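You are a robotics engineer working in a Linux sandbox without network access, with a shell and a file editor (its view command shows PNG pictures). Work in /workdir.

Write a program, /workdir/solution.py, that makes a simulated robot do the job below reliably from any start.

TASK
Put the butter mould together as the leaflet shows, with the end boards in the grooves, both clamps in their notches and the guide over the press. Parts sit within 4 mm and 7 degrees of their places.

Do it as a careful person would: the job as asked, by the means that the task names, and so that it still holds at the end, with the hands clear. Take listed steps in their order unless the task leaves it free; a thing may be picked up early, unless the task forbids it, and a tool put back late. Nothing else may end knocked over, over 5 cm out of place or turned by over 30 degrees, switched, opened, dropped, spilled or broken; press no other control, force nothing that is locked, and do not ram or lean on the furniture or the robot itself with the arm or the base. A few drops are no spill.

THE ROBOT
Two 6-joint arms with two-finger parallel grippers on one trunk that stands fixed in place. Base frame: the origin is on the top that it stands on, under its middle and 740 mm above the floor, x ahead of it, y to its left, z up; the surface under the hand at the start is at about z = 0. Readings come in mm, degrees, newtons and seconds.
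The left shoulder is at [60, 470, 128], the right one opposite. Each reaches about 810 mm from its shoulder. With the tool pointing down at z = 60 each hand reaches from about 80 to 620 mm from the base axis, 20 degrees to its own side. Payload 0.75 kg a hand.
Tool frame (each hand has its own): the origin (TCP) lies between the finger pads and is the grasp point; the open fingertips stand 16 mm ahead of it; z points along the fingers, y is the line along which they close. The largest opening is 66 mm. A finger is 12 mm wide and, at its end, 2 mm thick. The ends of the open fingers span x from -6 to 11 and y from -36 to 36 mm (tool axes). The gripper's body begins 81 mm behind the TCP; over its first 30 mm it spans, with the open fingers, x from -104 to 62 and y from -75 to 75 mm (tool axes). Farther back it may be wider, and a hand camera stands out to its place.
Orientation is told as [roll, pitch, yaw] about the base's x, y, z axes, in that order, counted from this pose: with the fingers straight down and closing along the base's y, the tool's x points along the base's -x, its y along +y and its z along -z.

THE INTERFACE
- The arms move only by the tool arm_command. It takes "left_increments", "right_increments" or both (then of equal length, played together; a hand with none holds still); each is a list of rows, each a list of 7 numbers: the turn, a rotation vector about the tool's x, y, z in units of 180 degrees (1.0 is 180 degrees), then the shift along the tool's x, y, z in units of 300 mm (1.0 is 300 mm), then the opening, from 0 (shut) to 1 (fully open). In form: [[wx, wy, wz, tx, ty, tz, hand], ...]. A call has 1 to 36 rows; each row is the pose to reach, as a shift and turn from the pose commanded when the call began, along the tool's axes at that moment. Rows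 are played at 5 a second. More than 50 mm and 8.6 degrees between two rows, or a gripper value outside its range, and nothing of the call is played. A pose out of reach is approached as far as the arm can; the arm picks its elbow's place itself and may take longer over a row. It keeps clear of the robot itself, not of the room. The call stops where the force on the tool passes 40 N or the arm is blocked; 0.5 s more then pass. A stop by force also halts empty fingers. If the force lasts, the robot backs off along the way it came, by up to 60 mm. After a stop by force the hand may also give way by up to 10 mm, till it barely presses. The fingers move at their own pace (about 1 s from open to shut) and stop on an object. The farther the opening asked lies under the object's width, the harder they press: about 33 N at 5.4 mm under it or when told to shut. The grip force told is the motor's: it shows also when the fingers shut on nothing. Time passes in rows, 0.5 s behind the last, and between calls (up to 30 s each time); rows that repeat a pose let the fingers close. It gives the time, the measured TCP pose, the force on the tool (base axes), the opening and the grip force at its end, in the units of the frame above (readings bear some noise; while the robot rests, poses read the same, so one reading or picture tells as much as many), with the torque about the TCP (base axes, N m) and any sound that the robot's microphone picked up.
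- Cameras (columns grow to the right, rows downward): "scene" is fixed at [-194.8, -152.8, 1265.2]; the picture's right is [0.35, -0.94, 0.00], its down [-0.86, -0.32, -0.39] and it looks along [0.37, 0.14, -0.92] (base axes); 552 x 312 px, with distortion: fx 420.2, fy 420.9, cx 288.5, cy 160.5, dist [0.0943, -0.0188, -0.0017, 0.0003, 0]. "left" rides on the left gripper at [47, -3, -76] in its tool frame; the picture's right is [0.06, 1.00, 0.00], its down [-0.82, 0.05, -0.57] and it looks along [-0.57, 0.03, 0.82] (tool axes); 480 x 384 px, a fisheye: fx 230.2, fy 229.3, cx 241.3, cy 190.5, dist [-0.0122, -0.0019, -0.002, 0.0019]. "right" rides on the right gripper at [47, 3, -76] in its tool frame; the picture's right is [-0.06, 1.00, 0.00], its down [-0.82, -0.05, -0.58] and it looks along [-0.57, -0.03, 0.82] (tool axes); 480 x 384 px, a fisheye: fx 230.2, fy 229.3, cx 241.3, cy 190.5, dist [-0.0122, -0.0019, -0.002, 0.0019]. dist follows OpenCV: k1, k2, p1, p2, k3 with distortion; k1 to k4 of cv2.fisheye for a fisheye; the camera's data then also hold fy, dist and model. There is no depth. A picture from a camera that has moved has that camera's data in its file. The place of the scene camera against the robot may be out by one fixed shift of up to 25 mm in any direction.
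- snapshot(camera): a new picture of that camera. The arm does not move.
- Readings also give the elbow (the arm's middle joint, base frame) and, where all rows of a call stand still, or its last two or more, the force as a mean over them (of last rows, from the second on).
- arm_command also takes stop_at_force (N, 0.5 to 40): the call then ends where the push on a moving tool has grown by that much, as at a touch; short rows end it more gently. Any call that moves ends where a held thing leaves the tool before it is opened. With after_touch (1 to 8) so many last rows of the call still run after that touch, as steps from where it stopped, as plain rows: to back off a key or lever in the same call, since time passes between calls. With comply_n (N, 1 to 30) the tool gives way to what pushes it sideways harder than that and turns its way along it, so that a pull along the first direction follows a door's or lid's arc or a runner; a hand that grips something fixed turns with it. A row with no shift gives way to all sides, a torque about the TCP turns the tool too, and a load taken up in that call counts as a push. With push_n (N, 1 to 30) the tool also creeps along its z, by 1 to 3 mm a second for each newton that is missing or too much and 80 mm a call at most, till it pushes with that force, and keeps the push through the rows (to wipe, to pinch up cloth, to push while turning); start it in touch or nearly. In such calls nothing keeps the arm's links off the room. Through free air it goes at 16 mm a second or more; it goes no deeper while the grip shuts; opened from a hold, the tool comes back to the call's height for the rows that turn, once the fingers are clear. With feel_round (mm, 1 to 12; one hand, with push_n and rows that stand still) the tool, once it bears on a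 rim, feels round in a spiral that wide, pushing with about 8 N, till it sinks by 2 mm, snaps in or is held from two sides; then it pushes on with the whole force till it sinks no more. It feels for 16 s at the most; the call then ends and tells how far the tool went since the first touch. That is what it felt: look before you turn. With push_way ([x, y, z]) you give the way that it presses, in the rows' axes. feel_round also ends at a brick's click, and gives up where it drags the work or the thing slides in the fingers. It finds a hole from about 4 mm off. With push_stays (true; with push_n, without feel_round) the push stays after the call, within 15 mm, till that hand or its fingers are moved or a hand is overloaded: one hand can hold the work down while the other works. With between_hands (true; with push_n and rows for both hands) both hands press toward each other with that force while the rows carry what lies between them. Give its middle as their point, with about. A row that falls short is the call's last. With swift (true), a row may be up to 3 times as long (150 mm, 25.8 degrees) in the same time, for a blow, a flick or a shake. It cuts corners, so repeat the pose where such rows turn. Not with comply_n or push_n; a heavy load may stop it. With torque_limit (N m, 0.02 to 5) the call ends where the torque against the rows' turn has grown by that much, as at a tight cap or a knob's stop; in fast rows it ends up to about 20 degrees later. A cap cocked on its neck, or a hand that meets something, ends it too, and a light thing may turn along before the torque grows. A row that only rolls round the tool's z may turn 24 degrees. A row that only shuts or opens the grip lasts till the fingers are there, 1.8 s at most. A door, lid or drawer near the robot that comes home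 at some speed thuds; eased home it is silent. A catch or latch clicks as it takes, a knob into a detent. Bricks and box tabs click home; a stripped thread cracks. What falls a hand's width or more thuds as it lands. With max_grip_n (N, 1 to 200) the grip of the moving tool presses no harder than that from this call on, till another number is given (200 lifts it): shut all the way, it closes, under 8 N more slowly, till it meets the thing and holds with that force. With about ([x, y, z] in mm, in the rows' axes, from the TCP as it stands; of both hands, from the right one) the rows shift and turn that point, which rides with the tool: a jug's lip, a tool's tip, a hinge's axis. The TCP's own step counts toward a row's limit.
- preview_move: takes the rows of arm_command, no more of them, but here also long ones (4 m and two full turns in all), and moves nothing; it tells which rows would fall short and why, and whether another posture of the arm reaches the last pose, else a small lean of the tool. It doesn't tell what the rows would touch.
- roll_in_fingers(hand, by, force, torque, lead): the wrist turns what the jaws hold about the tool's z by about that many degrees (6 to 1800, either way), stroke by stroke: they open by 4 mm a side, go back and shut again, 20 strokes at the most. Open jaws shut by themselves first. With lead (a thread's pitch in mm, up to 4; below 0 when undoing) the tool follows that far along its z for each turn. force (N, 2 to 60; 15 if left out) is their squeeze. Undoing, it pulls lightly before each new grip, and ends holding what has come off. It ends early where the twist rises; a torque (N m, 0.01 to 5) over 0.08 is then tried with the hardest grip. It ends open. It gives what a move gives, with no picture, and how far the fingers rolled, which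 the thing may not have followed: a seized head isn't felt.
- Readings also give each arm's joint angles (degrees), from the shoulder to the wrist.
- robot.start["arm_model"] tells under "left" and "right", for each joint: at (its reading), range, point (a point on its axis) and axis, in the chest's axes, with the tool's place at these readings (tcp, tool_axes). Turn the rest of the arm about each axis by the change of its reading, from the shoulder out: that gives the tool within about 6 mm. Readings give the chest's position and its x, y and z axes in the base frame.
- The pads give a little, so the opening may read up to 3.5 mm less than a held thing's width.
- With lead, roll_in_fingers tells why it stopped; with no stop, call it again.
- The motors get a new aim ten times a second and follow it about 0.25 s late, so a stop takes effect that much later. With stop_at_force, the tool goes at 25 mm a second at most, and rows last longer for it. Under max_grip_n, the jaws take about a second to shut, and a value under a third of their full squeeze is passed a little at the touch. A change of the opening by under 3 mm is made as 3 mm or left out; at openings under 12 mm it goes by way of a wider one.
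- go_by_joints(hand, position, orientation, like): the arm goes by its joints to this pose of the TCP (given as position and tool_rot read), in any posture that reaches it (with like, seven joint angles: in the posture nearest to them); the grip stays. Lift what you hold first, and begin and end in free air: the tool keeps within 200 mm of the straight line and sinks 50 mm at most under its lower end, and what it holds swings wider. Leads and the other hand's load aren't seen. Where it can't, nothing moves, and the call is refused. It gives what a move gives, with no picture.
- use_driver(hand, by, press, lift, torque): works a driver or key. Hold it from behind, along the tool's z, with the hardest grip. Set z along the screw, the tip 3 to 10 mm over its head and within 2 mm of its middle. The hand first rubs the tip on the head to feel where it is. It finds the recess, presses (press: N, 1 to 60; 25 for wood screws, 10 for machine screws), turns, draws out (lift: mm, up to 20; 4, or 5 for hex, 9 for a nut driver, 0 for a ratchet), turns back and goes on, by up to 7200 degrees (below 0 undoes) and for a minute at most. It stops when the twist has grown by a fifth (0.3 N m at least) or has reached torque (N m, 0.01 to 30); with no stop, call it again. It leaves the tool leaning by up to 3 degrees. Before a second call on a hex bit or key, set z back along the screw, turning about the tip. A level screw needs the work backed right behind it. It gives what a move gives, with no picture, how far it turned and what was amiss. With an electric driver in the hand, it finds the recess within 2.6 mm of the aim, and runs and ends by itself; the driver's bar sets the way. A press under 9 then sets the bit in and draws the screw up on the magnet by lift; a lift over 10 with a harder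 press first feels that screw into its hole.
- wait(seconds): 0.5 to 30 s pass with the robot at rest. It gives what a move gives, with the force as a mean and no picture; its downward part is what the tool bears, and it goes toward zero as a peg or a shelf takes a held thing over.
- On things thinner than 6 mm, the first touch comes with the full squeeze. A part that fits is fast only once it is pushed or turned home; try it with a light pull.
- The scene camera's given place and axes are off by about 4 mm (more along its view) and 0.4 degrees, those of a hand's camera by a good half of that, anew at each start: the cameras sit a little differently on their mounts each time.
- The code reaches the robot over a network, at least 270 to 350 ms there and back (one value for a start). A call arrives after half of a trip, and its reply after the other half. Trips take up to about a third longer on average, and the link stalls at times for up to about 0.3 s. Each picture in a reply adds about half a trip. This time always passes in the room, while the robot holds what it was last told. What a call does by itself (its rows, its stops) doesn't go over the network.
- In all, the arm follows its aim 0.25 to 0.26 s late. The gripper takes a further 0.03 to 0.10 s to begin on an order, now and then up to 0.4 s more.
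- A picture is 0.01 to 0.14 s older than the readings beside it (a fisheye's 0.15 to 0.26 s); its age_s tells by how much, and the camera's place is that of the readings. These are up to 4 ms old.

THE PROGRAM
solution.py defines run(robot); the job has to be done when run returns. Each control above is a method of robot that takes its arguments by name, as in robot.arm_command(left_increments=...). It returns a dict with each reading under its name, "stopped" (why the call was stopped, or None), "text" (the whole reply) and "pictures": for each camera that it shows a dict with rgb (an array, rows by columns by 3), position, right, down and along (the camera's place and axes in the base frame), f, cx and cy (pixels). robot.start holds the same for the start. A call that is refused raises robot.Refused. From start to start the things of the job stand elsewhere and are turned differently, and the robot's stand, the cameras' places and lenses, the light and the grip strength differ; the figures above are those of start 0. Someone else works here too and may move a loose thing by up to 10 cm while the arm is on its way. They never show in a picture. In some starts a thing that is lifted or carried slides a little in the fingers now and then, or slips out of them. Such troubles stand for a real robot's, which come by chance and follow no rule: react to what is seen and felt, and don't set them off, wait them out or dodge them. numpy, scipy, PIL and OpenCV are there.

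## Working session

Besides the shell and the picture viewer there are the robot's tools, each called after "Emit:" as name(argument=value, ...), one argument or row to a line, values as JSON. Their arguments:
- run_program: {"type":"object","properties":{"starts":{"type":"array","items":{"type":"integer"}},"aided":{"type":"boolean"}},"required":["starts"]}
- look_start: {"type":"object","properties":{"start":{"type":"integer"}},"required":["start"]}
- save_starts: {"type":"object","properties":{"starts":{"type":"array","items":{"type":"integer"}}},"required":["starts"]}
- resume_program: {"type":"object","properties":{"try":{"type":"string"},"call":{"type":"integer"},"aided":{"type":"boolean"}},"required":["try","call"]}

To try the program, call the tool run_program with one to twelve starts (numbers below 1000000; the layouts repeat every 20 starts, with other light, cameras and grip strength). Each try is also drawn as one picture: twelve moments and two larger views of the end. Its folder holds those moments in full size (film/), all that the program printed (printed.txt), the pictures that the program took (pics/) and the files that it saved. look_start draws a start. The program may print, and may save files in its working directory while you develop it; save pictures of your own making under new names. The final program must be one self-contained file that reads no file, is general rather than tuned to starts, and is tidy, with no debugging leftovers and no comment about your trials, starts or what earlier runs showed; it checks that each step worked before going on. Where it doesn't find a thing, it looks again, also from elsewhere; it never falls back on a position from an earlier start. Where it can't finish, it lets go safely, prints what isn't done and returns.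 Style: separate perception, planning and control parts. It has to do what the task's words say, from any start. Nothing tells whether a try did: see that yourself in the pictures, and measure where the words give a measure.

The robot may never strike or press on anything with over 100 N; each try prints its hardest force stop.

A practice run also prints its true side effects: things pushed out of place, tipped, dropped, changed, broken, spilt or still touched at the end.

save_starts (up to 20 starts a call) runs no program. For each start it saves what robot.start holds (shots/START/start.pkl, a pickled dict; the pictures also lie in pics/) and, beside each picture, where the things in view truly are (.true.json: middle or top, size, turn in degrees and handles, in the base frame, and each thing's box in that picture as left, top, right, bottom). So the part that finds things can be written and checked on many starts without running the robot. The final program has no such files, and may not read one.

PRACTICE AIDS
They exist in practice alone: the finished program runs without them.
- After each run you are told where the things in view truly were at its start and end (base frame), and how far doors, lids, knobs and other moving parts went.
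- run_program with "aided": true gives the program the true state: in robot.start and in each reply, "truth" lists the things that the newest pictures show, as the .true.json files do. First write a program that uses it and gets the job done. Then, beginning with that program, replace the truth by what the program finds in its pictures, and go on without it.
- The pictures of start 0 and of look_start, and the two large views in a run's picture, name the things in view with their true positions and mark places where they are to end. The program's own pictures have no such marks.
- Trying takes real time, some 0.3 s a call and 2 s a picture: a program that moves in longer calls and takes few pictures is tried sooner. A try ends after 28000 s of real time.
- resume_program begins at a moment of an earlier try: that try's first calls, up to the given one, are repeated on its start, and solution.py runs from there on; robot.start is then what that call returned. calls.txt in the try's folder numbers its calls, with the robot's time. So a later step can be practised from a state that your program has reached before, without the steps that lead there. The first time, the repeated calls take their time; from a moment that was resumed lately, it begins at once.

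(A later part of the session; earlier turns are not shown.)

```bash
cd /workdir; cat src/p9_job.py
```

```text
# ======================================================================================
# Planning: the job, step by step
# ======================================================================================

class Job:
    SETBACKS, REPEATS = 14, 4                      # the program gives up after so many, or so many of one kind

    def __init__(self, robot):
        self.hands = Hands(robot)
        self.belief, self.eyes, self.arms = self.hands.belief, self.hands.eyes, self.hands.arms

    def missing(self):
        return [seat for seat in SEATS if seat not in self.eyes.seated]

    def run(self):
        """Whatever goes wrong, the hands are freed, and the job is taken up again from what can be seen."""
        setbacks, done = Counter(), False
        while not done and sum(setbacks.values()) < self.SETBACKS and max(setbacks.values(), default=0) < self.REPEATS:
            try:
                self.free_hands()
                self.assemble()
                done = True
            except Exception as trouble:
                print("Setback:", trouble)
                setbacks[str(trouble)] += 1
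        self.withdraw()
        if done:
            print("The mould is put together.")
        else:
            print("Not done:", ", ".join(self.missing()) or "the last check of the mould")

    def withdraw(self):
        """End with both hands empty and clear of the things."""
        for _ in range(self.REPEATS):
            try:
                self.free_hands()
                for arm in self.arms.values():
                    self.hands.park(arm)
                return
            except Exception as trouble:
                print("The hands aren't clear yet:", trouble)

    def assemble(self):
        self.survey()
        if self.eyes.seated:
            self.review(self.eyes.seated)
        else:
            self.settle_base()
        while self.missing():
            self.fit_part(kind_of(self.missing()[0]))
        self.review(SEATS)

    def free_hands(self):
        """After a setback: stand down what is still held, and lift the open fingers clear."""
        for arm in self.arms.values():
            name = self.hands.held_by(arm)
            if name and name != "base":
                arm.set_opening(0.0)
                if self.hands.still_holds(arm):
                    self.hands.put_down(arm)
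                else:
                    self.belief[name].frame = arm.tool @ self.hands.carried(arm)
                    self.eyes.lose(name)
            if arm.opening < FULL_OPENING or self.hands.held_by(arm):
                self.hands.let_go(arm)

    def survey(self):
        """Find the mat and every part: with the scene camera, and with the hands' what that doesn't show."""
        camera = self.hands.overview()
        if "mat" in self.belief.bodies:
            self.eyes.take_stock(camera)
        elif not any(self.eyes.find_mat(view) for view, _ in self.hands.views_of_table()):
            raise Trouble("the mat can't be found")
        lost = [name for name in NAMES if name not in self.belief.bodies]
        sighted = [name for name in lost if self.eyes.find(camera, name)]
        doubtful = [name for name in sighted if name in self.eyes.stood or lean(self.belief[name].frame) > 15]
        for name in lost:
            if name not in sighted or (name in doubtful and not self.hands.confirm(name)):
                self.hands.find_again(name)
        for name in self.loose():
            self.eyes.lies_in_seat(name)

    def settle_base(self):
        """See with both hands that the base stands firmly on the mat and in reach; if not, move it there."""
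        belief, hands = self.belief, self.hands
        for side in ("right", "left", None, None, None, None, None):
            arms = [self.arms[side]] if side else None
            seen = hands.inspect(belief["base"].middle + (30, 0, 0), 270.0, "base", arms=arms)
            if seen is not None and not seen.get("base"):
                hands.find_again("base")
            elif side != "right":
                if workable(belief, self.arms, belief["base"].frame, SEATS, (0, -18, 18)):
                    return
                self.move_base()
        raise Trouble("the base can't be brought to a good place")

    def move_base(self):
        """Bring the base to a workable place, or first take a part out of its way."""
        if plan_base_move(self.belief, self.arms):
            self.hands.shift_base(self.hands.approach("base", lambda: plan_base_move(self.belief, self.arms)))
            return
        clearing = plan_clearing(self.belief, self.arms)
        if clearing is None:
            raise Trouble("there is no room to move the base")
        self.set_aside(*clearing)

    def set_aside(self, name, keep_clear=()):
        """Put a part on a free place of the mat."""
        plan = self.hands.approach(name, lambda: plan_lifting(self.belief, self.arms.values(), name))
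        self.hands.lift(name, plan)
        self.hands.put_down(plan.lifting.arm, keep_clear)

    def plan_fitting(self, name):
        """How to bring a part to a free seat of its kind; None if there is no way."""
        belief, arms = self.belief, list(self.arms.values())
        goals = {seat: seat_frame(belief, seat, self.eyes.seated) for seat in self.eyes.free_seats(kind_of(name))}
        planners = [plan_direct] + [plan_handover] * (lean(belief[name].frame) > 15 and not self.lies_askew(name))
        plans = filter(None, [planner(belief, arms, name, goals) for planner in planners])
        return max(plans, key=lambda plan: lean(plan.putting.hold) - 20 * (plan.offer is not None), default=None)

    def choose_part(self, kind):
        """A part of this kind that can be fitted; if need be, things are first laid where there is more room."""
        names = [name for name in self.loose() if kind_of(name) == kind]
        names.sort(key=lambda name: name not in self.eyes.stood)
        for attempt in range(4):
            for name in names:
                if self.plan_fitting(name):
                    return name
            name = names[attempt % len(names)]
            if name in self.eyes.firm:
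                self.make_room(name)
            else:
                self.hands.find_again(name)
        raise Trouble(f"there is no way to take the {names[0]} to its seat")

    def loose(self):
        return [name for name in NAMES if name in self.belief.bodies and name not in ("mat", *self.eyes.group("base"))]

    def lies_askew(self, name):
        """A lying end board only just fits between the fingers, and has to lie flat for that."""
        return kind_of(name) == "end" and 7 < slope(self.belief[name]) < 45

    def make_room(self, name):
        """Push or lay a part where it is easier to take; if the fingers can't get at it, move one of its neighbours."""
        belief, body, arms = self.belief, self.belief[name], list(self.arms.values())
        if body.kind in ("side", "end") and slope(body) < 45:
            if (self.lies_askew(name) or not plan_lifting(belief, arms, name)) and plan_slide(belief, arms, name):
                return self.hands.slide(name, self.hands.approach(name, lambda: plan_slide(belief, arms, name)))
        gaps = {other: body.shape.gap(apply(inverse(body.frame) @ belief[other].frame, belief[other].shape.skin), 60.0)
                for other in self.loose()}
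        for other in sorted(gaps, key=gaps.get):
            if gaps[other] < 45.0 and plan_lifting(belief, arms, other):
                return self.set_aside(other, [shift(*body.middle[:2], MAT_TOP)])
        raise Trouble(f"the fingers can't get at the {name}")

    def fit_part(self, kind):
        """Take a part of this kind and put it into a free seat."""
        hands, seated, name = self.hands, self.eyes.seated, self.choose_part(kind)
        plan = hands.approach(name, lambda: self.plan_fitting(name))
        hands.lift(name, plan)

        def place():
            return seat_frame(self.belief, plan.seat, seated) @ plan.half

        arm = plan.putting.arm
        Insertion(hands, arm, place).run()
        hands.let_go(arm, HANDLING[kind].release)
        self.eyes.seat(name, plan.seat, place())
        arm.move(arm.raised(arm.tool, 15.0))
        self.review([plan.seat] + [other for other in seated if kind == "end" and kind_of(other) == "side"], arm)

    def views_of_mould(self, arm=None):
        """Pictures that show the mould: from where an arm is, then from over its middle and from beyond its ends."""
        hands = self.hands
        if arm and self.eyes.shows_mould(hands.look(arm, "base")):
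            yield hands.camera
        for along in (0.0, 110.0, -110.0):
            verdict = hands.inspect(apply(self.belief["base"].frame, (along, 0, 70)), 175.0, "base")
            if verdict is not None and self.eyes.shows_mould(verdict):
                yield hands.camera
            elif verdict is not None:
                hands.find_again("base")

    def review(self, seats, arm=None):
        """See that the parts sit right in these seats; put right the first one that doesn't."""
        clamped = all(kind_of(seat) != "clamp" for seat in self.missing())      # then the clamps tell how the sides sit
        doubtful = {seat: [] for seat in seats if not (clamped and kind_of(seat) == "side")}
        for camera in self.views_of_mould(arm):
            for seat, sightings in list(doubtful.items()):
                sightings += filter(None, [self.eyes.examine(camera, seat)])
                if sightings:
                    merits, share = sum(merits for merits, _ in sightings), max(share for _, share in sightings)
                    if share > Eyes.PRESENT and merits[0] > merits[1:].max() + Eyes.SURPRISE:
                        del doubtful[seat]
            if not doubtful:
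                return
        for seat in (seat for seat in SEATS if len(doubtful.get(seat, ())) >= 2):
            merits, share = sum(merits for merits, _ in doubtful[seat]), max(share for _, share in doubtful[seat])
            if share < Eyes.PRESENT or merits.max() > merits[0] + Eyes.SURPRISE * (5 if kind_of(seat) == "side" else 2):
                self.put_right(seat, ways_to_sit(kind_of(seat))[merits.argmax()] if share > Eyes.PRESENT else None)
                raise Trouble(f"the part in the seat {seat} didn't sit right")

    def put_right(self, seat, way):
        """Stand up a side that leans; otherwise take off what came after the part, so that it is fitted anew."""
        belief, seated, order = self.belief, self.eyes.seated, list(SEATS)
        name, leans = seated[seat], kind_of(seat) == "side" and way is not None and lean(way) > 12
        if not leans:
            for other in reversed(order[order.index(seat):]):
                if other in seated and kind_of(other) != kind_of(seat):
                    self.set_aside(seated[other])
            self.eyes.unseat(name)
        if way is None:
            self.eyes.lose(name)
        else:
            belief.attach(name, belief["base"].frame @ SEATS[seat] @ way, "base", spread(1.0, 1.5))
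        if leans:
            upright = seat_frame(belief, seat, seated)
            self.hands.straighten(name, plan_straightening(self.arms.values(), upright), upright)


def run(robot):
    Job(robot).run()
```

```bash
cd /workdir; cat > /tmp/sheet.py <<'EOF'
import sys, cv2, numpy as np, glob, os
run, out = sys.argv[1], sys.argv[2]
ids = sys.argv[3:]
tiles=[]
for i in ids:
    f = sorted(glob.glob(f"{run}/pics/{int(i):03d}_*.png"))[0]
    im = cv2.imread(f); im = cv2.resize(im,(480,384))
    cv2.putText(im, os.path.basename(f), (5,18), 0, 0.55, (0,0,255), 2)
    tiles.append(im)
while len(tiles)%4: tiles.append(np.zeros_like(tiles[0]))
cv2.imwrite(out, np.vstack([np.hstack(tiles[i:i+4]) for i in range(0,len(tiles),4)]))
EOF
python3 /tmp/sheet.py runs/026_start182 /tmp/s1.png 129 134 136 138 141 147 153 157 160 162 164 169
python3 /tmp/sheet.py runs/026_start182 /tmp/s2.png 174 185 192 194 208 217 229 238 254 263 266 269
sed -n 125,275p runs/026_start182/calls.txt | cut -c1-170
```

```text
125 305.5 s arm_command
126 307.4 s arm_command
127 309.3 s arm_command
128 309.6 s snapshot
129 314.1 s arm_command
130 314.5 s snapshot
131 319.3 s arm_command
132 319.6 s snapshot
133 324.4 s arm_command
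134 324.8 s snapshot
135 329.7 s arm_command
136 331.7 s arm_command
137 335.0 s arm_command
138 335.3 s snapshot
139 339.4 s arm_command
140 341.1 s arm_command
141 342.6 s arm_command
142 344.0 s arm_command
143 344.3 s snapshot
144 348.6 s arm_command
145 350.5 s arm_command
146 352.5 s arm_command
147 352.9 s snapshot
148 357.9 s arm_command
149 358.2 s snapshot
150 363.3 s arm_command
151 363.6 s snapshot
152 368.4 s arm_command
153 368.7 s snapshot
154 373.2 s arm_command
155 374.9 s arm_command
156 376.7 s arm_command
157 380.1 s arm_command
158 381.5 s arm_command
159 381.9 s snapshot
160 386.0 s arm_command
161 386.4 s snapshot
162 391.0 s arm_command
163 392.9 s arm_command
164 394.7 s arm_command
165 396.6 s arm_command
166 398.5 s arm_command
167 398.8 s snapshot
168 403.1 s arm_command
169 403.4 s snapshot
170 408.3 s arm_command
171 408.7 s snapshot
172 413.7 s arm_command
173 414.0 s snapshot
174 418.6 s arm_command
175 420.5 s arm_command
176 422.6 s arm_command
177 426.0 s arm_command
178 426.4 s snapshot
179 430.4 s arm_command
180 430.7 s snapshot
181 434.2 s arm_command
182 434.5 s snapshot
183 438.9 s arm_command
184 440.8 s arm_command
185 442.7 s arm_command
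186 444.5 s arm_command
187 444.8 s snapshot
188 449.6 s arm_command
189 450.0 s snapshot
190 453.8 s arm_command
191 454.1 s snapshot
192 458.4 s arm_command
193 458.8 s snapshot
194 463.4 s arm_command
195 465.3 s arm_command
196 468.9 s arm_command
197 469.4 s snapshot
198 472.1 s snapshot
199 476.8 s arm_command
200 482.1 s arm_command
201 482.4 s snapshot
202 486.5 s arm_command
203 488.2 s arm_command
204 489.9 s arm_command
205 491.4 s arm_command
206 491.7 s snapshot
207 495.2 s arm_command
208 495.6 s snapshot
209 499.8 s arm_command
210 501.4 s arm_command
211 503.4 s arm_command
212 503.8 s snapshot
213 508.1 s arm_command
214 508.5 s snapshot
215 512.8 s arm_command
216 513.2 s snapshot
217 518.0 s arm_command
218 518.4 s snapshot
219 522.9 s arm_command
220 524.0 s arm_command
221 525.6 s arm_command
222 528.2 s arm_command
223 529.9 s arm_command
224 530.2 s snapshot
225 538.1 s arm_command
226 543.4 s arm_command
227 543.8 s snapshot
228 555.2 s arm_command
229 555.5 s snapshot
230 567.5 s arm_command
231 567.8 s snapshot
232 573.1 s arm_command
233 573.5 s snapshot
234 585.7 s arm_command
235 586.2 s snapshot
236 594.1 s arm_command
237 599.5 s arm_command
238 599.9 s snapshot
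239 614.4 s arm_command
240 614.8 s snapshot
241 627.4 s arm_command
242 627.7 s snapshot
243 637.7 s arm_command
244 645.8 s arm_command
245 648.1 s arm_command
246 648.4 s snapshot
247 651.2 s arm_command
248 653.0 s arm_command
249 653.4 s snapshot
250 656.5 s arm_command
251 659.0 s arm_command
252 661.4 s arm_command
253 661.7 s snapshot
254 670.3 s arm_command
255 672.1 s arm_command
256 672.5 s snapshot
257 675.1 s snapshot
258 690.6 s arm_command
259 693.5 s arm_command
260 693.8 s snapshot
261 707.9 s arm_command
262 708.2 s snapshot
263 716.5 s arm_command
264 724.6 s arm_command
265 726.2 s arm_command
266 726.6 s snapshot
267 728.9 s snapshot
268 742.9 s arm_command
269 745.0 s arm_command
270 750.9 s arm_command
271 751.2 s snapshot
272 767.0 s arm_command
273 767.3 s snapshot
274 782.8 s arm_command
275 783.1 s snapshot
```

View /tmp/s1.png

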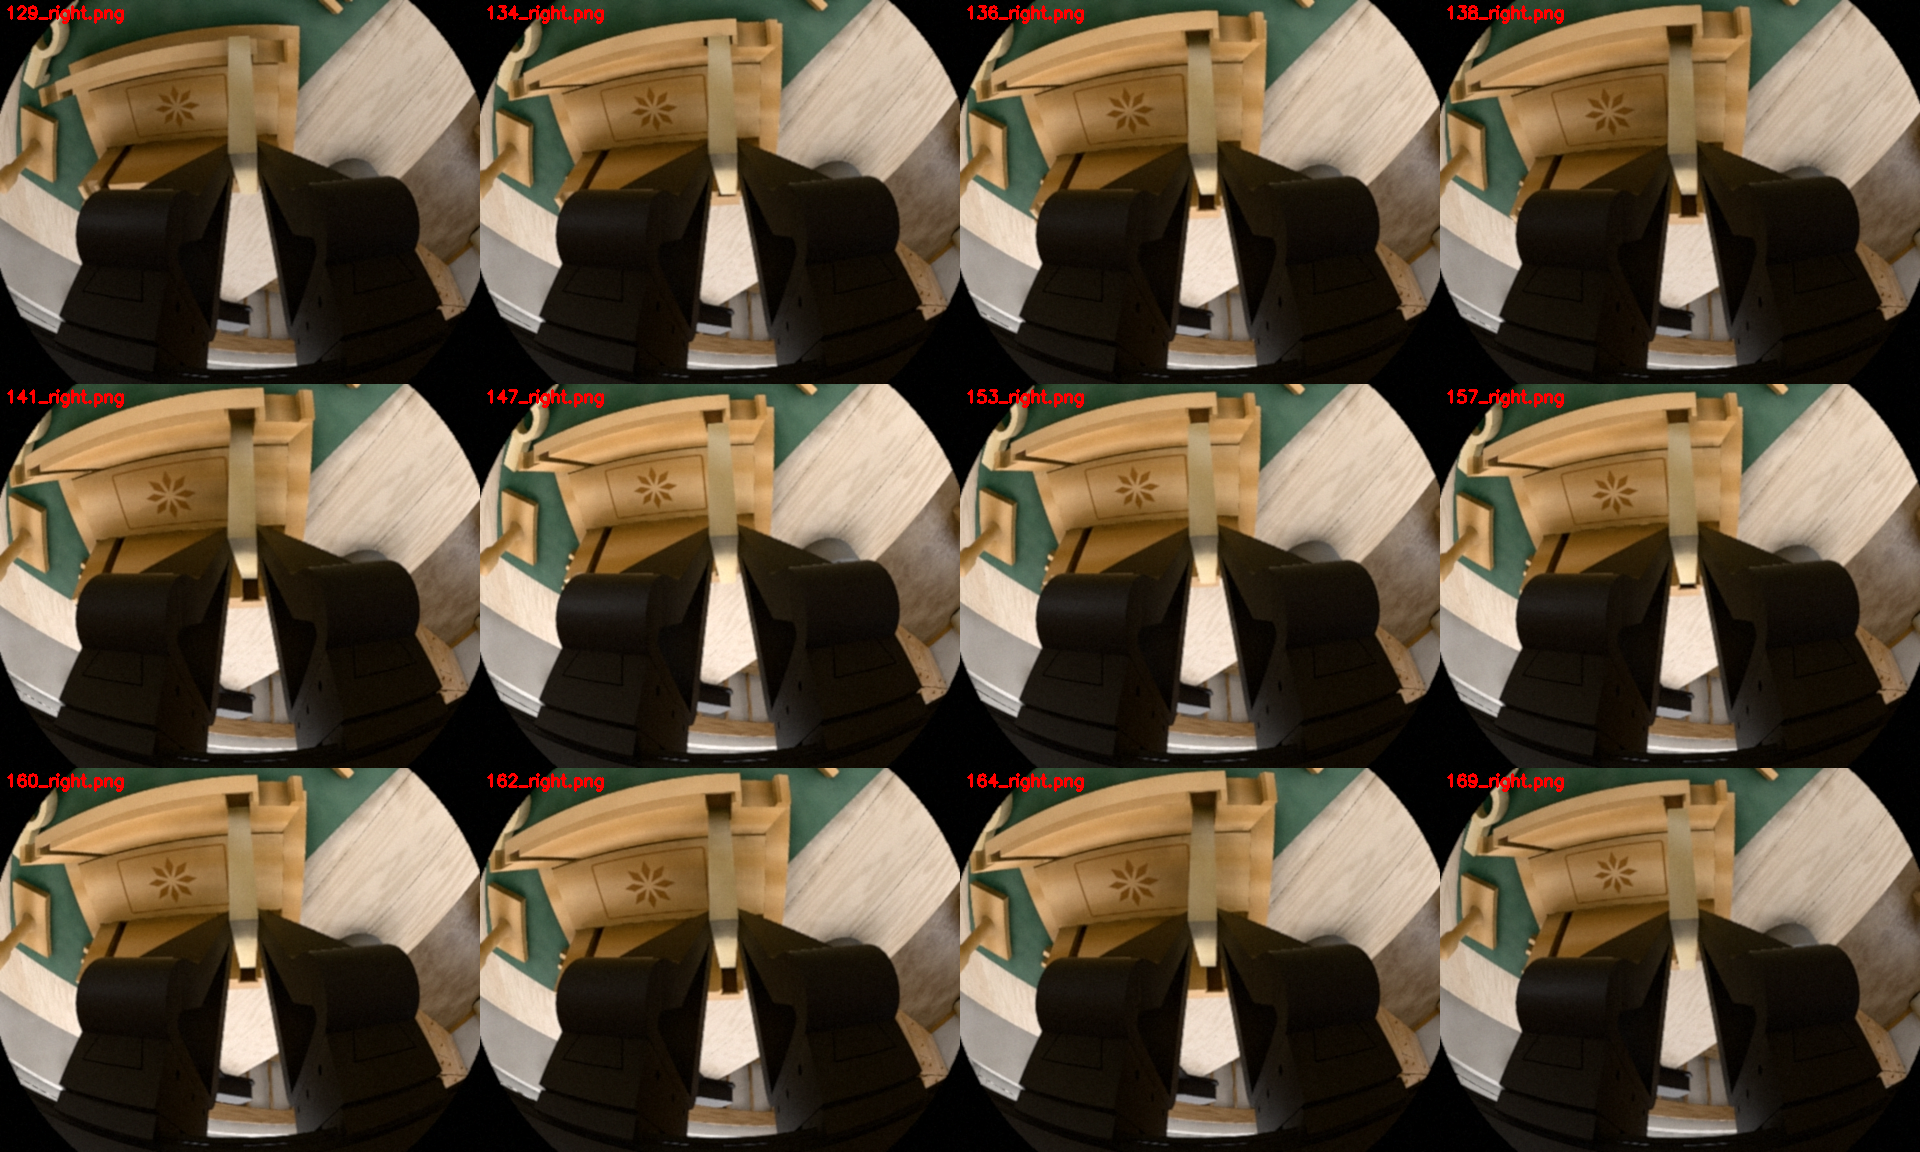

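```bash
cd /workdir; cat src/p8_hands.py
```

```text
# ======================================================================================
# Control: handling the things, with a look at every step
# ======================================================================================

class Hands:
    """Both arms, guided by their cameras."""

    def __init__(self, robot):
        mounts = {}
        for side in SIDES:
            camera = Camera(side, robot.start["pictures"][side])
            mounts[side] = HandMount(side, find_lens(camera, inverse(read_pose(robot.start, side)) @ camera.told))
        self.belief = Belief({"scene": FixedMount(), **mounts})
        self.eyes = Eyes(robot, self.belief)
        self.arms = {side: Arm(robot, side, mounts[side]) for side in SIDES}
        self.camera = None                         # the picture that a hand has just taken
        self.gripped = {}                          # for each hand: its opening when it last shut on a thing

    def held_by(self, arm):
        return self.belief.held.get(arm.side, [None])[0]

    def carried(self, arm):
        """The pose of what an arm holds, in its tool's frame."""
        return arm.mount.lens @ self.belief.held[arm.side][1]

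    # ---- getting about

    def go(self, arm, goal):
        """Take an arm to a tool pose, with the other arm out of the way."""
        for other in self.arms.values():
            if other is not arm:
                self.park(other)
        self.cross(arm, goal)

    def cross(self, arm, goal):
        """Take an arm to a tool pose, passing over everything."""
        name, below = self.held_by(arm), FINGERTIP + 4
        if name:
            points = apply(self.carried(arm), self.belief[name].shape.corners)
            below = max(-(points @ tool[2, :3]).min() for tool in (arm.tool, goal))
        others = self.belief.others(*map(self.held_by, self.arms.values()))
        tops = [apply(body.frame, body.shape.corners)[:, 2].max() for body in others]
        near = np.linalg.norm((goal - arm.tool)[:2, 3]) < 20 and distance(arm.tool, goal)[1] < 12
        arm.travel(goal, 0.0 if near else min(max(tops + [115.0]), 215.0) + below + 22, 30.0 if name else 42.0)

    def park(self, arm):
        goal = pose(shoulder(arm.side) + (260, 20 * SIDES[arm.side], 110)) @ DOWN
        if distance(arm.tool, goal)[0] > 60:
            self.cross(arm, goal)

    # ---- looking

    def look(self, arm, wanted=None):
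        """Take a picture with a hand; tells for each thing in view whether it is where it is believed."""
        self.camera = self.eyes.hand_picture(arm.side, arm.told, arm.width)
        return self.eyes.track(self.camera, wanted)

    def inspect(self, spot, range_, wanted=None, arms=None):
        """Look at a spot with an empty hand; None if no hand gets there."""
        view = viewpoint([arm for arm in arms or self.arms.values() if not self.held_by(arm)], spot, range_)
        if view is None:
            return None
        arm, tool = view
        arm.opening = FULL_OPENING
        self.go(arm, tool)
        return self.look(arm, wanted)

    def overview(self):
        """A picture of the scene camera, with the arms out of its way."""
        for arm in self.arms.values():
            self.park(arm)
        self.camera = None
        return self.eyes.scene_picture({side: arm.joints for side, arm in self.arms.items()})

    def views_of_table(self, last=None):
        """Pictures to search for a thing, each with a point to search round: its last place first, then all round."""
        if last is not None and self.camera is not None:
            yield self.camera, last
        scene = self.overview()
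        yield scene, None
        mat = self.belief["mat"].frame if "mat" in self.belief.bodies else shift(*MAT_AREA.mean(0))
        spots = [apply(mat, (x, y, 0)) for y in (-270, 270, 0) for x in (90, -90)]
        spots.sort(key=lambda spot: scene.sample(scene.project(spot)[None, None], scene.usable)[0, 0])
        for spot in ([] if last is None else [last]) + spots:
            if self.inspect(spot, 290.0) is not None:
                yield self.camera, None

    def confirm(self, name):
        """Look from near by at a thing that has been sighted; tells whether it is there."""
        middle = self.belief[name].middle
        verdict = self.inspect(middle, 200.0, name)
        if verdict is None:
            return True
        if not self.eyes.make_sure(self.camera, name, verdict, sure=0.97):
            self.eyes.mistaken.append((name, middle))
            return False
        self.eyes.firm.add(name)
        return True

    def find_again(self, name):
        """Search for a thing till it is seen from near by."""
        belief, eyes = self.belief, self.eyes
        last = belief[name].middle if name in belief.bodies else eyes.stood.get(name)
        for camera, around in self.views_of_table(last):
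            if eyes.find(camera, name, around) and self.confirm(name):
                return
        for along in (0.0, 90.0, -90.0) if name != "base" and "base" in belief.bodies else ():
            if self.inspect(apply(belief["base"].frame, (along, 0, 40)), 230.0) is not None:
                if eyes.find_on_mould(self.camera, name) and (eyes.lies_in_seat(name) or self.confirm(name)):
                    return
        if len(eyes.group(name)) == 1 and name in belief.bodies:
            eyes.lose(name)
        raise Trouble(f"the {name} can't be found")

    # ---- taking

    def approach(self, name, planner):
        """Bring a hand over a thing and see it there. Returns the plan, which is made anew if the thing has moved."""
        for _ in range(5):
            plan, believed = planner(), self.belief[name].frame
            if plan is None:
                raise Trouble(f"there is no way to take the {name}")
            arm = plan.lifting.arm
            arm.opening = FULL_OPENING
            self.go(arm, self.hover(name, plan.lifting))
            verdict = self.look(arm, name)
            if not self.eyes.make_sure(self.camera, name, verdict):
                self.find_again(self.eyes.group(name)[0])
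            elif max(distance(believed, self.belief[name].frame)) < (12.0 if lean(believed) < 15 else 5.0):
                return plan
        raise Trouble(f"the {name} can't be seen well enough")

    def above(self, name, grasp, gap=None):
        """The tool's pose for a grasp, or with the fingertips a gap over the thing."""
        body = self.belief[name]
        tool = body.frame @ grasp.hold
        if gap is None:
            return tool
        rise = apply(body.frame, body.shape.corners)[:, 2].max() + gap - apply(tool, (0, 0, FINGERTIP))[2]
        return grasp.arm.raised(pose(rise * aslant(tool) * (1, 1, 0)) @ tool, rise)

    def hover(self, name, grasp):
        """The tool's pose for a look at a thing before it is taken, with the open fingers clear of its neighbours."""
        tools = [self.above(name, grasp, gap) for gap in range(34, 115, 10)]
        clear = (tool for tool in tools if hand_clearance(self.belief, tool, FULL_OPENING, name, bulk=0.4) > 12.0)
        return next(clear, tools[-1])

    def take(self, name, grasp):
        """From over a thing: come down round it and shut the fingers on it."""
        arm, believed = grasp.arm, self.belief[name].frame
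        arm.set_opening(grasp.opening)
        arm.move(self.above(name, grasp, 12.0))
        if not self.eyes.sees(name, self.look(arm, name)) or max(distance(believed, self.belief[name].frame)) > 12.0:
            raise Trouble(f"the {name} is no longer under the hand")
        way = (self.above(name, grasp) - arm.tool)[:3, 3]
        if grasp.opening - grasp.width < 4.0:
            self.roll_on(arm, self.above(name, grasp))
        else:
            if np.linalg.norm(way - way[2] * aslant(arm.tool)) > 2.0:
                arm.move(self.above(name, grasp, 8.0))
            self.reach(arm, self.above(name, grasp))
        self.grip(name, grasp)

    def reach(self, arm, goal):
        """Move the open fingers exactly to a pose round a thing."""
        for _ in range(4):
            arm.move(goal, 6.0)
            miss = np.abs((inverse(goal) @ arm.tool)[:3, 3])
            if (miss < (2.5, 1.2, 1.5)).all() and distance(goal, arm.tool)[1] < 0.8:
                return
            if arm.load > Arm.BLOCKED:
                break
        if miss.max() > 5.0:
            raise Trouble(f"the {arm.side} hand's fingers don't get round the part")

    def roll_on(self, arm, goal):
        """Get the fingers round a thing that only just fits: one goes down and draws it, then the other follows."""
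        tip = shift(0, FULL_OPENING / 2, FINGERTIP)

        def rolled(outward, back, degrees):
            return goal @ shift(0, outward, -back) @ tip @ turn("x", degrees) @ inverse(tip)

        arm.move(rolled(4.0, 14.0, 11.0))
        self.reach(arm, rolled(4.0, 0.0, 11.0))
        for outward, degrees in ((-2.0, 11.0), (-3.5, 4.0), (-4.0, -1.0)):
            arm.move(rolled(outward, 0.0, degrees), 3.0, touching=True)
            if arm.tool[2, 3] > rolled(outward, 0.0, degrees)[2, 3] + 3.0 and arm.load > 4.5:
                raise Trouble(f"the {arm.side} hand's second finger doesn't get round the part")

    def grip(self, name, grasp):
        """Shut the fingers on the thing between them."""
        arm, tool = grasp.arm, grasp.arm.tool
        self.eyes.unseat(name)
        arm.set_opening(0.0)
        if not max(grasp.width - 5.0, 2.0) < arm.width < grasp.width + 2.5 or arm.width > FULL_OPENING - 0.5:
            raise Trouble(f"the fingers have shut to {arm.width:.0f} mm, not on the {name}")
        self.eyes.grab(arm.side, name, tool, grasp.hold)
        self.gripped[arm.side] = arm.width

    def lift(self, name, plan):
        """Take a thing, see it hang in the fingers, and hand it over if the plan says so."""
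        arm = plan.lifting.arm
        self.take(name, plan.lifting)
        arm.move(arm.raised(arm.tool, LIFT), 6.0)
        self.check_hold(arm)
        if plan.offer is not None:
            self.hand_over(name, plan.lifting, plan.offer, plan.putting)

    def still_holds(self, arm):
        return arm.width > max(self.gripped[arm.side] - 5.0, 0.4 * self.gripped[arm.side])

    def check_hold(self, arm, wanted=None):
        """Look how a thing hangs in the fingers, and where a wanted thing is."""
        if not self.still_holds(arm):
            raise Trouble(f"the {self.held_by(arm)} has slipped out")
        return self.look(arm, wanted)

    # ---- letting go

    def let_go(self, arm, room=11.0):
        """Open the fingers by so much and draw them up off whatever is between them."""
        arm.relax()
        if self.held_by(arm):
            self.eyes.release(arm.side, arm.tool)
        arm.set_opening(min(max(arm.width + room, arm.opening), FULL_OPENING))
        arm.move(arm.raised(arm.tool, 48.0), 7.0)
        arm.opening = FULL_OPENING

    def put_down(self, arm, keep_clear=()):
        """Set what an arm holds down on a free place of the mat."""
        name = self.held_by(arm)
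        self.belief[name].frame = arm.tool @ self.carried(arm)
        frame = free_place(self.belief, arm, name, inverse(self.carried(arm)), keep_clear)
        if frame is None:
            raise Trouble(f"there is no free place for the {name}")
        self.go(arm, arm.raised(frame @ inverse(self.carried(arm)), LIFT + 10))
        for height in (HOVER, 7.0):
            self.check_hold(arm)
            arm.move(shift(z=height) @ frame @ inverse(self.carried(arm)), 4.0)
        arm.move(shift(z=-3.0) @ frame @ inverse(self.carried(arm)), 2.0, touching=True)
        self.let_go(arm, min(HANDLING[kind_of(name)].release, 3 * arm.width))
        self.look(arm, name)

    def shift_base(self, plan):
        """From over the base: pinch its rim and carry it, just off the mat, to a new place."""
        arm, goal = plan.lifting.arm, plan.goal
        self.take("base", plan.lifting)
        start, hold = self.belief["base"].frame, inverse(self.carried(arm))
        level = shift(*start[:2, 3], MAT_TOP) @ turn("z", heading(start))
        for frame in [level, level, *between(level, goal, int(np.dot(distance(level, goal), (1.0, 1.5)) / 40) + 1)]:
            tool = shift(z=14.0) @ frame @ hold
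            arm.move(tool, 5.0, touching=frame is not level)
            if distance(arm.tool, tool)[0] > 18.0:
                break
        frame = arm.tool @ inverse(hold)
        level = shift(*frame[:2, 3], MAT_TOP) @ turn("z", heading(frame))
        arm.move(shift(z=-3.0) @ level @ hold, 3.0, touching=True)
        self.let_go(arm, 9.0)
        self.belief.put("base", level, spread((3.0, 3.0, 0.7), (0.5, 0.5, 3.0)))

    def slide(self, name, plan):
        """From over a lying board: set the fingertips down behind it, push it along, and see where it has got to."""
        arm, start, body = plan.lifting.arm, self.above(name, plan.lifting), self.belief[name]
        way = (apply(plan.goal, body.shape.middle) - body.middle) * (1, 1, 0)
        arm.set_opening(plan.lifting.opening)
        arm.move(shift(z=20.0) @ start)
        self.reach(arm, start)
        for end in between(start, pose(way + 10.0 * unit(way)) @ start, int(np.linalg.norm(way) / 12) + 2):
            arm.move(end, 4.0)
            if distance(arm.tool, end)[0] > 8.0:
                break
        arm.move(pose(-6.0 * unit(way)) @ arm.tool, 4.0)
        arm.move(arm.raised(arm.tool, 90.0))
        self.belief.put(name, plan.goal, spread(8.0, 10.0))
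        self.eyes.firm.discard(name)
        self.look(arm)
        self.find_again(name)

    def straighten(self, name, grasp, upright):
        """Stand a leaning side up in its slot, by shutting the fingers round it."""
        arm, tool = grasp.arm, upright @ grasp.hold
        astride = pose(0.4 * (self.belief[name].middle - apply(upright, SHAPES["side"].middle)) * (1, 1, 0)) @ tool
        arm.opening = FULL_OPENING
        self.go(arm, arm.raised(astride, 55.0))
        arm.move(shift(z=10.0) @ astride, 5.0)
        arm.move(shift(z=10.0) @ tool, 2.0)
        arm.set_opening(grasp.width + 3.0)
        self.let_go(arm, HANDLING["side"].release)
        self.belief.attach(name, upright, "base", spread(0.8, (3.0, 0.3, 0.4), upright))

    def hand_over(self, name, giving, offer, taking):
        """Offer a held thing in a frame and take it with the other hand."""
        giver, taker = giving.arm, taking.arm
        self.go(giver, offer @ inverse(self.carried(giver)))
        self.check_hold(giver)
        taker.opening = taking.opening
        self.cross(taker, self.belief[name].frame @ taking.hold @ shift(z=-70.0))
        self.look(taker)
        taker.move(self.belief[name].frame @ taking.hold @ shift(z=-30.0))
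        self.check_hold(giver)
        self.look(taker)
        self.reach(taker, self.above(name, taking))
        self.grip(name, taking)
        del self.belief.held[giver.side]
        giver.set_opening(min(giving.opening, giving.width + 20.0))
        giver.move(giver.tool @ shift(z=-60.0))
        giver.opening = FULL_OPENING
        self.park(giver)
        self.belief.loosen([name], spread(2.0, 2.0))
        self.check_hold(taker)


class Insertion:
    """Lowers a held part into its seat, gate by gate; heights count from the seat.

    It is never pressed: where it comes to bear on something it is lifted, looked at and tried again.
    """

    TRIES = ((0, 0), (0, 0), (0, 1.1), (0, -1.1), (1.3, 0), (-1.3, 0), (0, 2.0), (0, -2.0))
    LEADS = (4.0, 6.0, 8.0)                        # so far the arm aims below the part at a gate
    BEARING = 6.5                                  # N, read when the part bears on something

    def __init__(self, hands, arm, place):
        self.hands, self.arm, self.place = hands, arm, place    # place() gives the seat's frame
        self.name = hands.held_by(arm)
        self.handling, shape = HANDLING[kind_of(self.name)], hands.belief[self.name].shape
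        self.feet = np.array([(x, y, 0) for x in (shape.low[0], shape.high[0]) for y in (shape.low[1], shape.high[1])])
        self.stance = np.eye(4)                    # how the part is meant to hang, in the seat's frame

    def tool(self, height, stance=None):
        stance = self.stance if stance is None else stance
        return self.place() @ shift(z=height) @ stance @ inverse(self.hands.carried(self.arm))

    def offsets(self):
        """How far the part's lower corners are from where they would be at height zero."""
        frame = inverse(self.place()) @ self.arm.tool @ self.hands.carried(self.arm)
        return apply(frame, self.feet) - apply(self.stance, self.feet)

    def height(self):
        return float(self.offsets()[:, 2].mean())

    def lined_up(self, factor=1.0):
        return (np.abs(self.offsets()[:, :2]).max(0) < factor * np.array(self.handling.play)).all()

    def look(self):
        """Whether the mould shows where it is believed to be."""
        return self.hands.eyes.shows_mould(self.hands.check_hold(self.arm, "base"))

    def run(self):
        self.arrive()
        for gate in self.handling.gates:
            for miss in self.TRIES:
                passed = self.pass_gate(gate, shift(*miss))
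                if passed and (gate > self.handling.gates[-1] or self.descend(self.handling.last)):
                    break
                self.arm.move(shift(z=gate + 12.0 - self.offsets()[:, 2].min()) @ self.arm.tool, 4.0)
                self.hands.eyes.disturb()
            else:
                raise Trouble(f"the {self.name} doesn't go in")

    def arrive(self):
        """Bring the part over its seat and see the mould under it."""
        for _ in range(3):
            self.hands.go(self.arm, self.arm.raised(self.tool(self.handling.gates[0] + HOVER), 8.0))
            if not (self.look() or self.look()):
                self.hands.find_again("base")
            elif np.abs(self.offsets()[:, :2]).max() < 20:
                return
        raise Trouble("the mould can't be seen well enough")

    def pass_gate(self, gate, miss):
        """Aim so far beside a gate and lower the part through it."""
        if self.handling.edge and gate == self.handling.gates[-1]:
            passed = self.tilt_in(gate, miss)
        else:
            self.stance = miss
            self.line_up(gate)
            passed = self.sink(gate - 5.0)
        self.stance = np.eye(4)
        self.look()
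        return passed and self.offsets()[:, 2].max() < gate - 2.0

    def tilt_in(self, gate, miss):
        """Dip one lower edge into the gap, draw it against the gap's wall, and lower the other edge."""
        tilt = self.handling.tilt

        def tilted(end, outward, degrees):
            edge = np.multiply(self.handling.edge, (end, end, 1))
            way = unit(edge * (1, 1, 0))
            return nudged(miss, np.concatenate([outward * way, math.radians(degrees) * np.cross((0, 0, 1), way)]), edge)

        def ease(end):
            return slack(self.arm.mount.joints(self.tool(gate + 10.0, tilted(end, -3.0, tilt))))

        end = max((-1, 1), key=ease)
        self.stance = tilted(end, -3.0, tilt)
        self.line_up(gate)
        if not self.sink(gate - 4.5) and self.height() > gate - 1.5:
            return False
        for outward, degrees in ((3.5, tilt), (2.0, 0.0)):
            self.stance = tilted(end, outward, degrees)
            self.arm.move(self.tool(gate - 6.5), 2.0 + tilt / 5, touching=True)
            self.sink(gate - 5.0)
        return True

    def line_up(self, gate):
        """Hover exactly over a gate, coming down a little with every correction."""
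        if self.height() > gate + 14.0 or not self.lined_up(3.0):
            self.arm.move(self.tool(gate + 11.0), 4.0)
        for _ in range(3):
            self.look()
            if self.height() < gate - 3.0 or (self.height() < gate + 10.0 and self.lined_up(1.3)):
                return
            for _ in range(4):
                height = self.height()
                lowest = min(max(height, gate + 3.0), gate + 4.5)
                self.arm.move(self.tool(np.clip(height - 1.5, lowest, gate + 8.5)), 3.0)
                if self.lined_up():
                    break

    def sink(self, height):
        """Lower the part to a height with little force; False if it comes to bear on something before."""
        for lead in self.LEADS:
            before = np.inf
            while height + 1.0 < self.height() < before - 0.6:
                before = self.height()
                self.arm.move(self.tool(max(before - lead, height + 1.5 - lead)), 2.0, touching=True)
            if self.height() <= height + 1.0 or self.arm.load > self.BEARING:
                break
        return self.height() <= height + 1.0

    def descend(self, height):
        """Lower the part between what guides it, keeping it in the middle."""
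        before = np.inf
        while height + 8.0 < self.height() < before - 2.0:
            before = self.height()
            self.arm.move(self.tool(max(before - 14.0, height + 5.0)), 4.0)
            self.look()
        return self.sink(height + 1.0)
```

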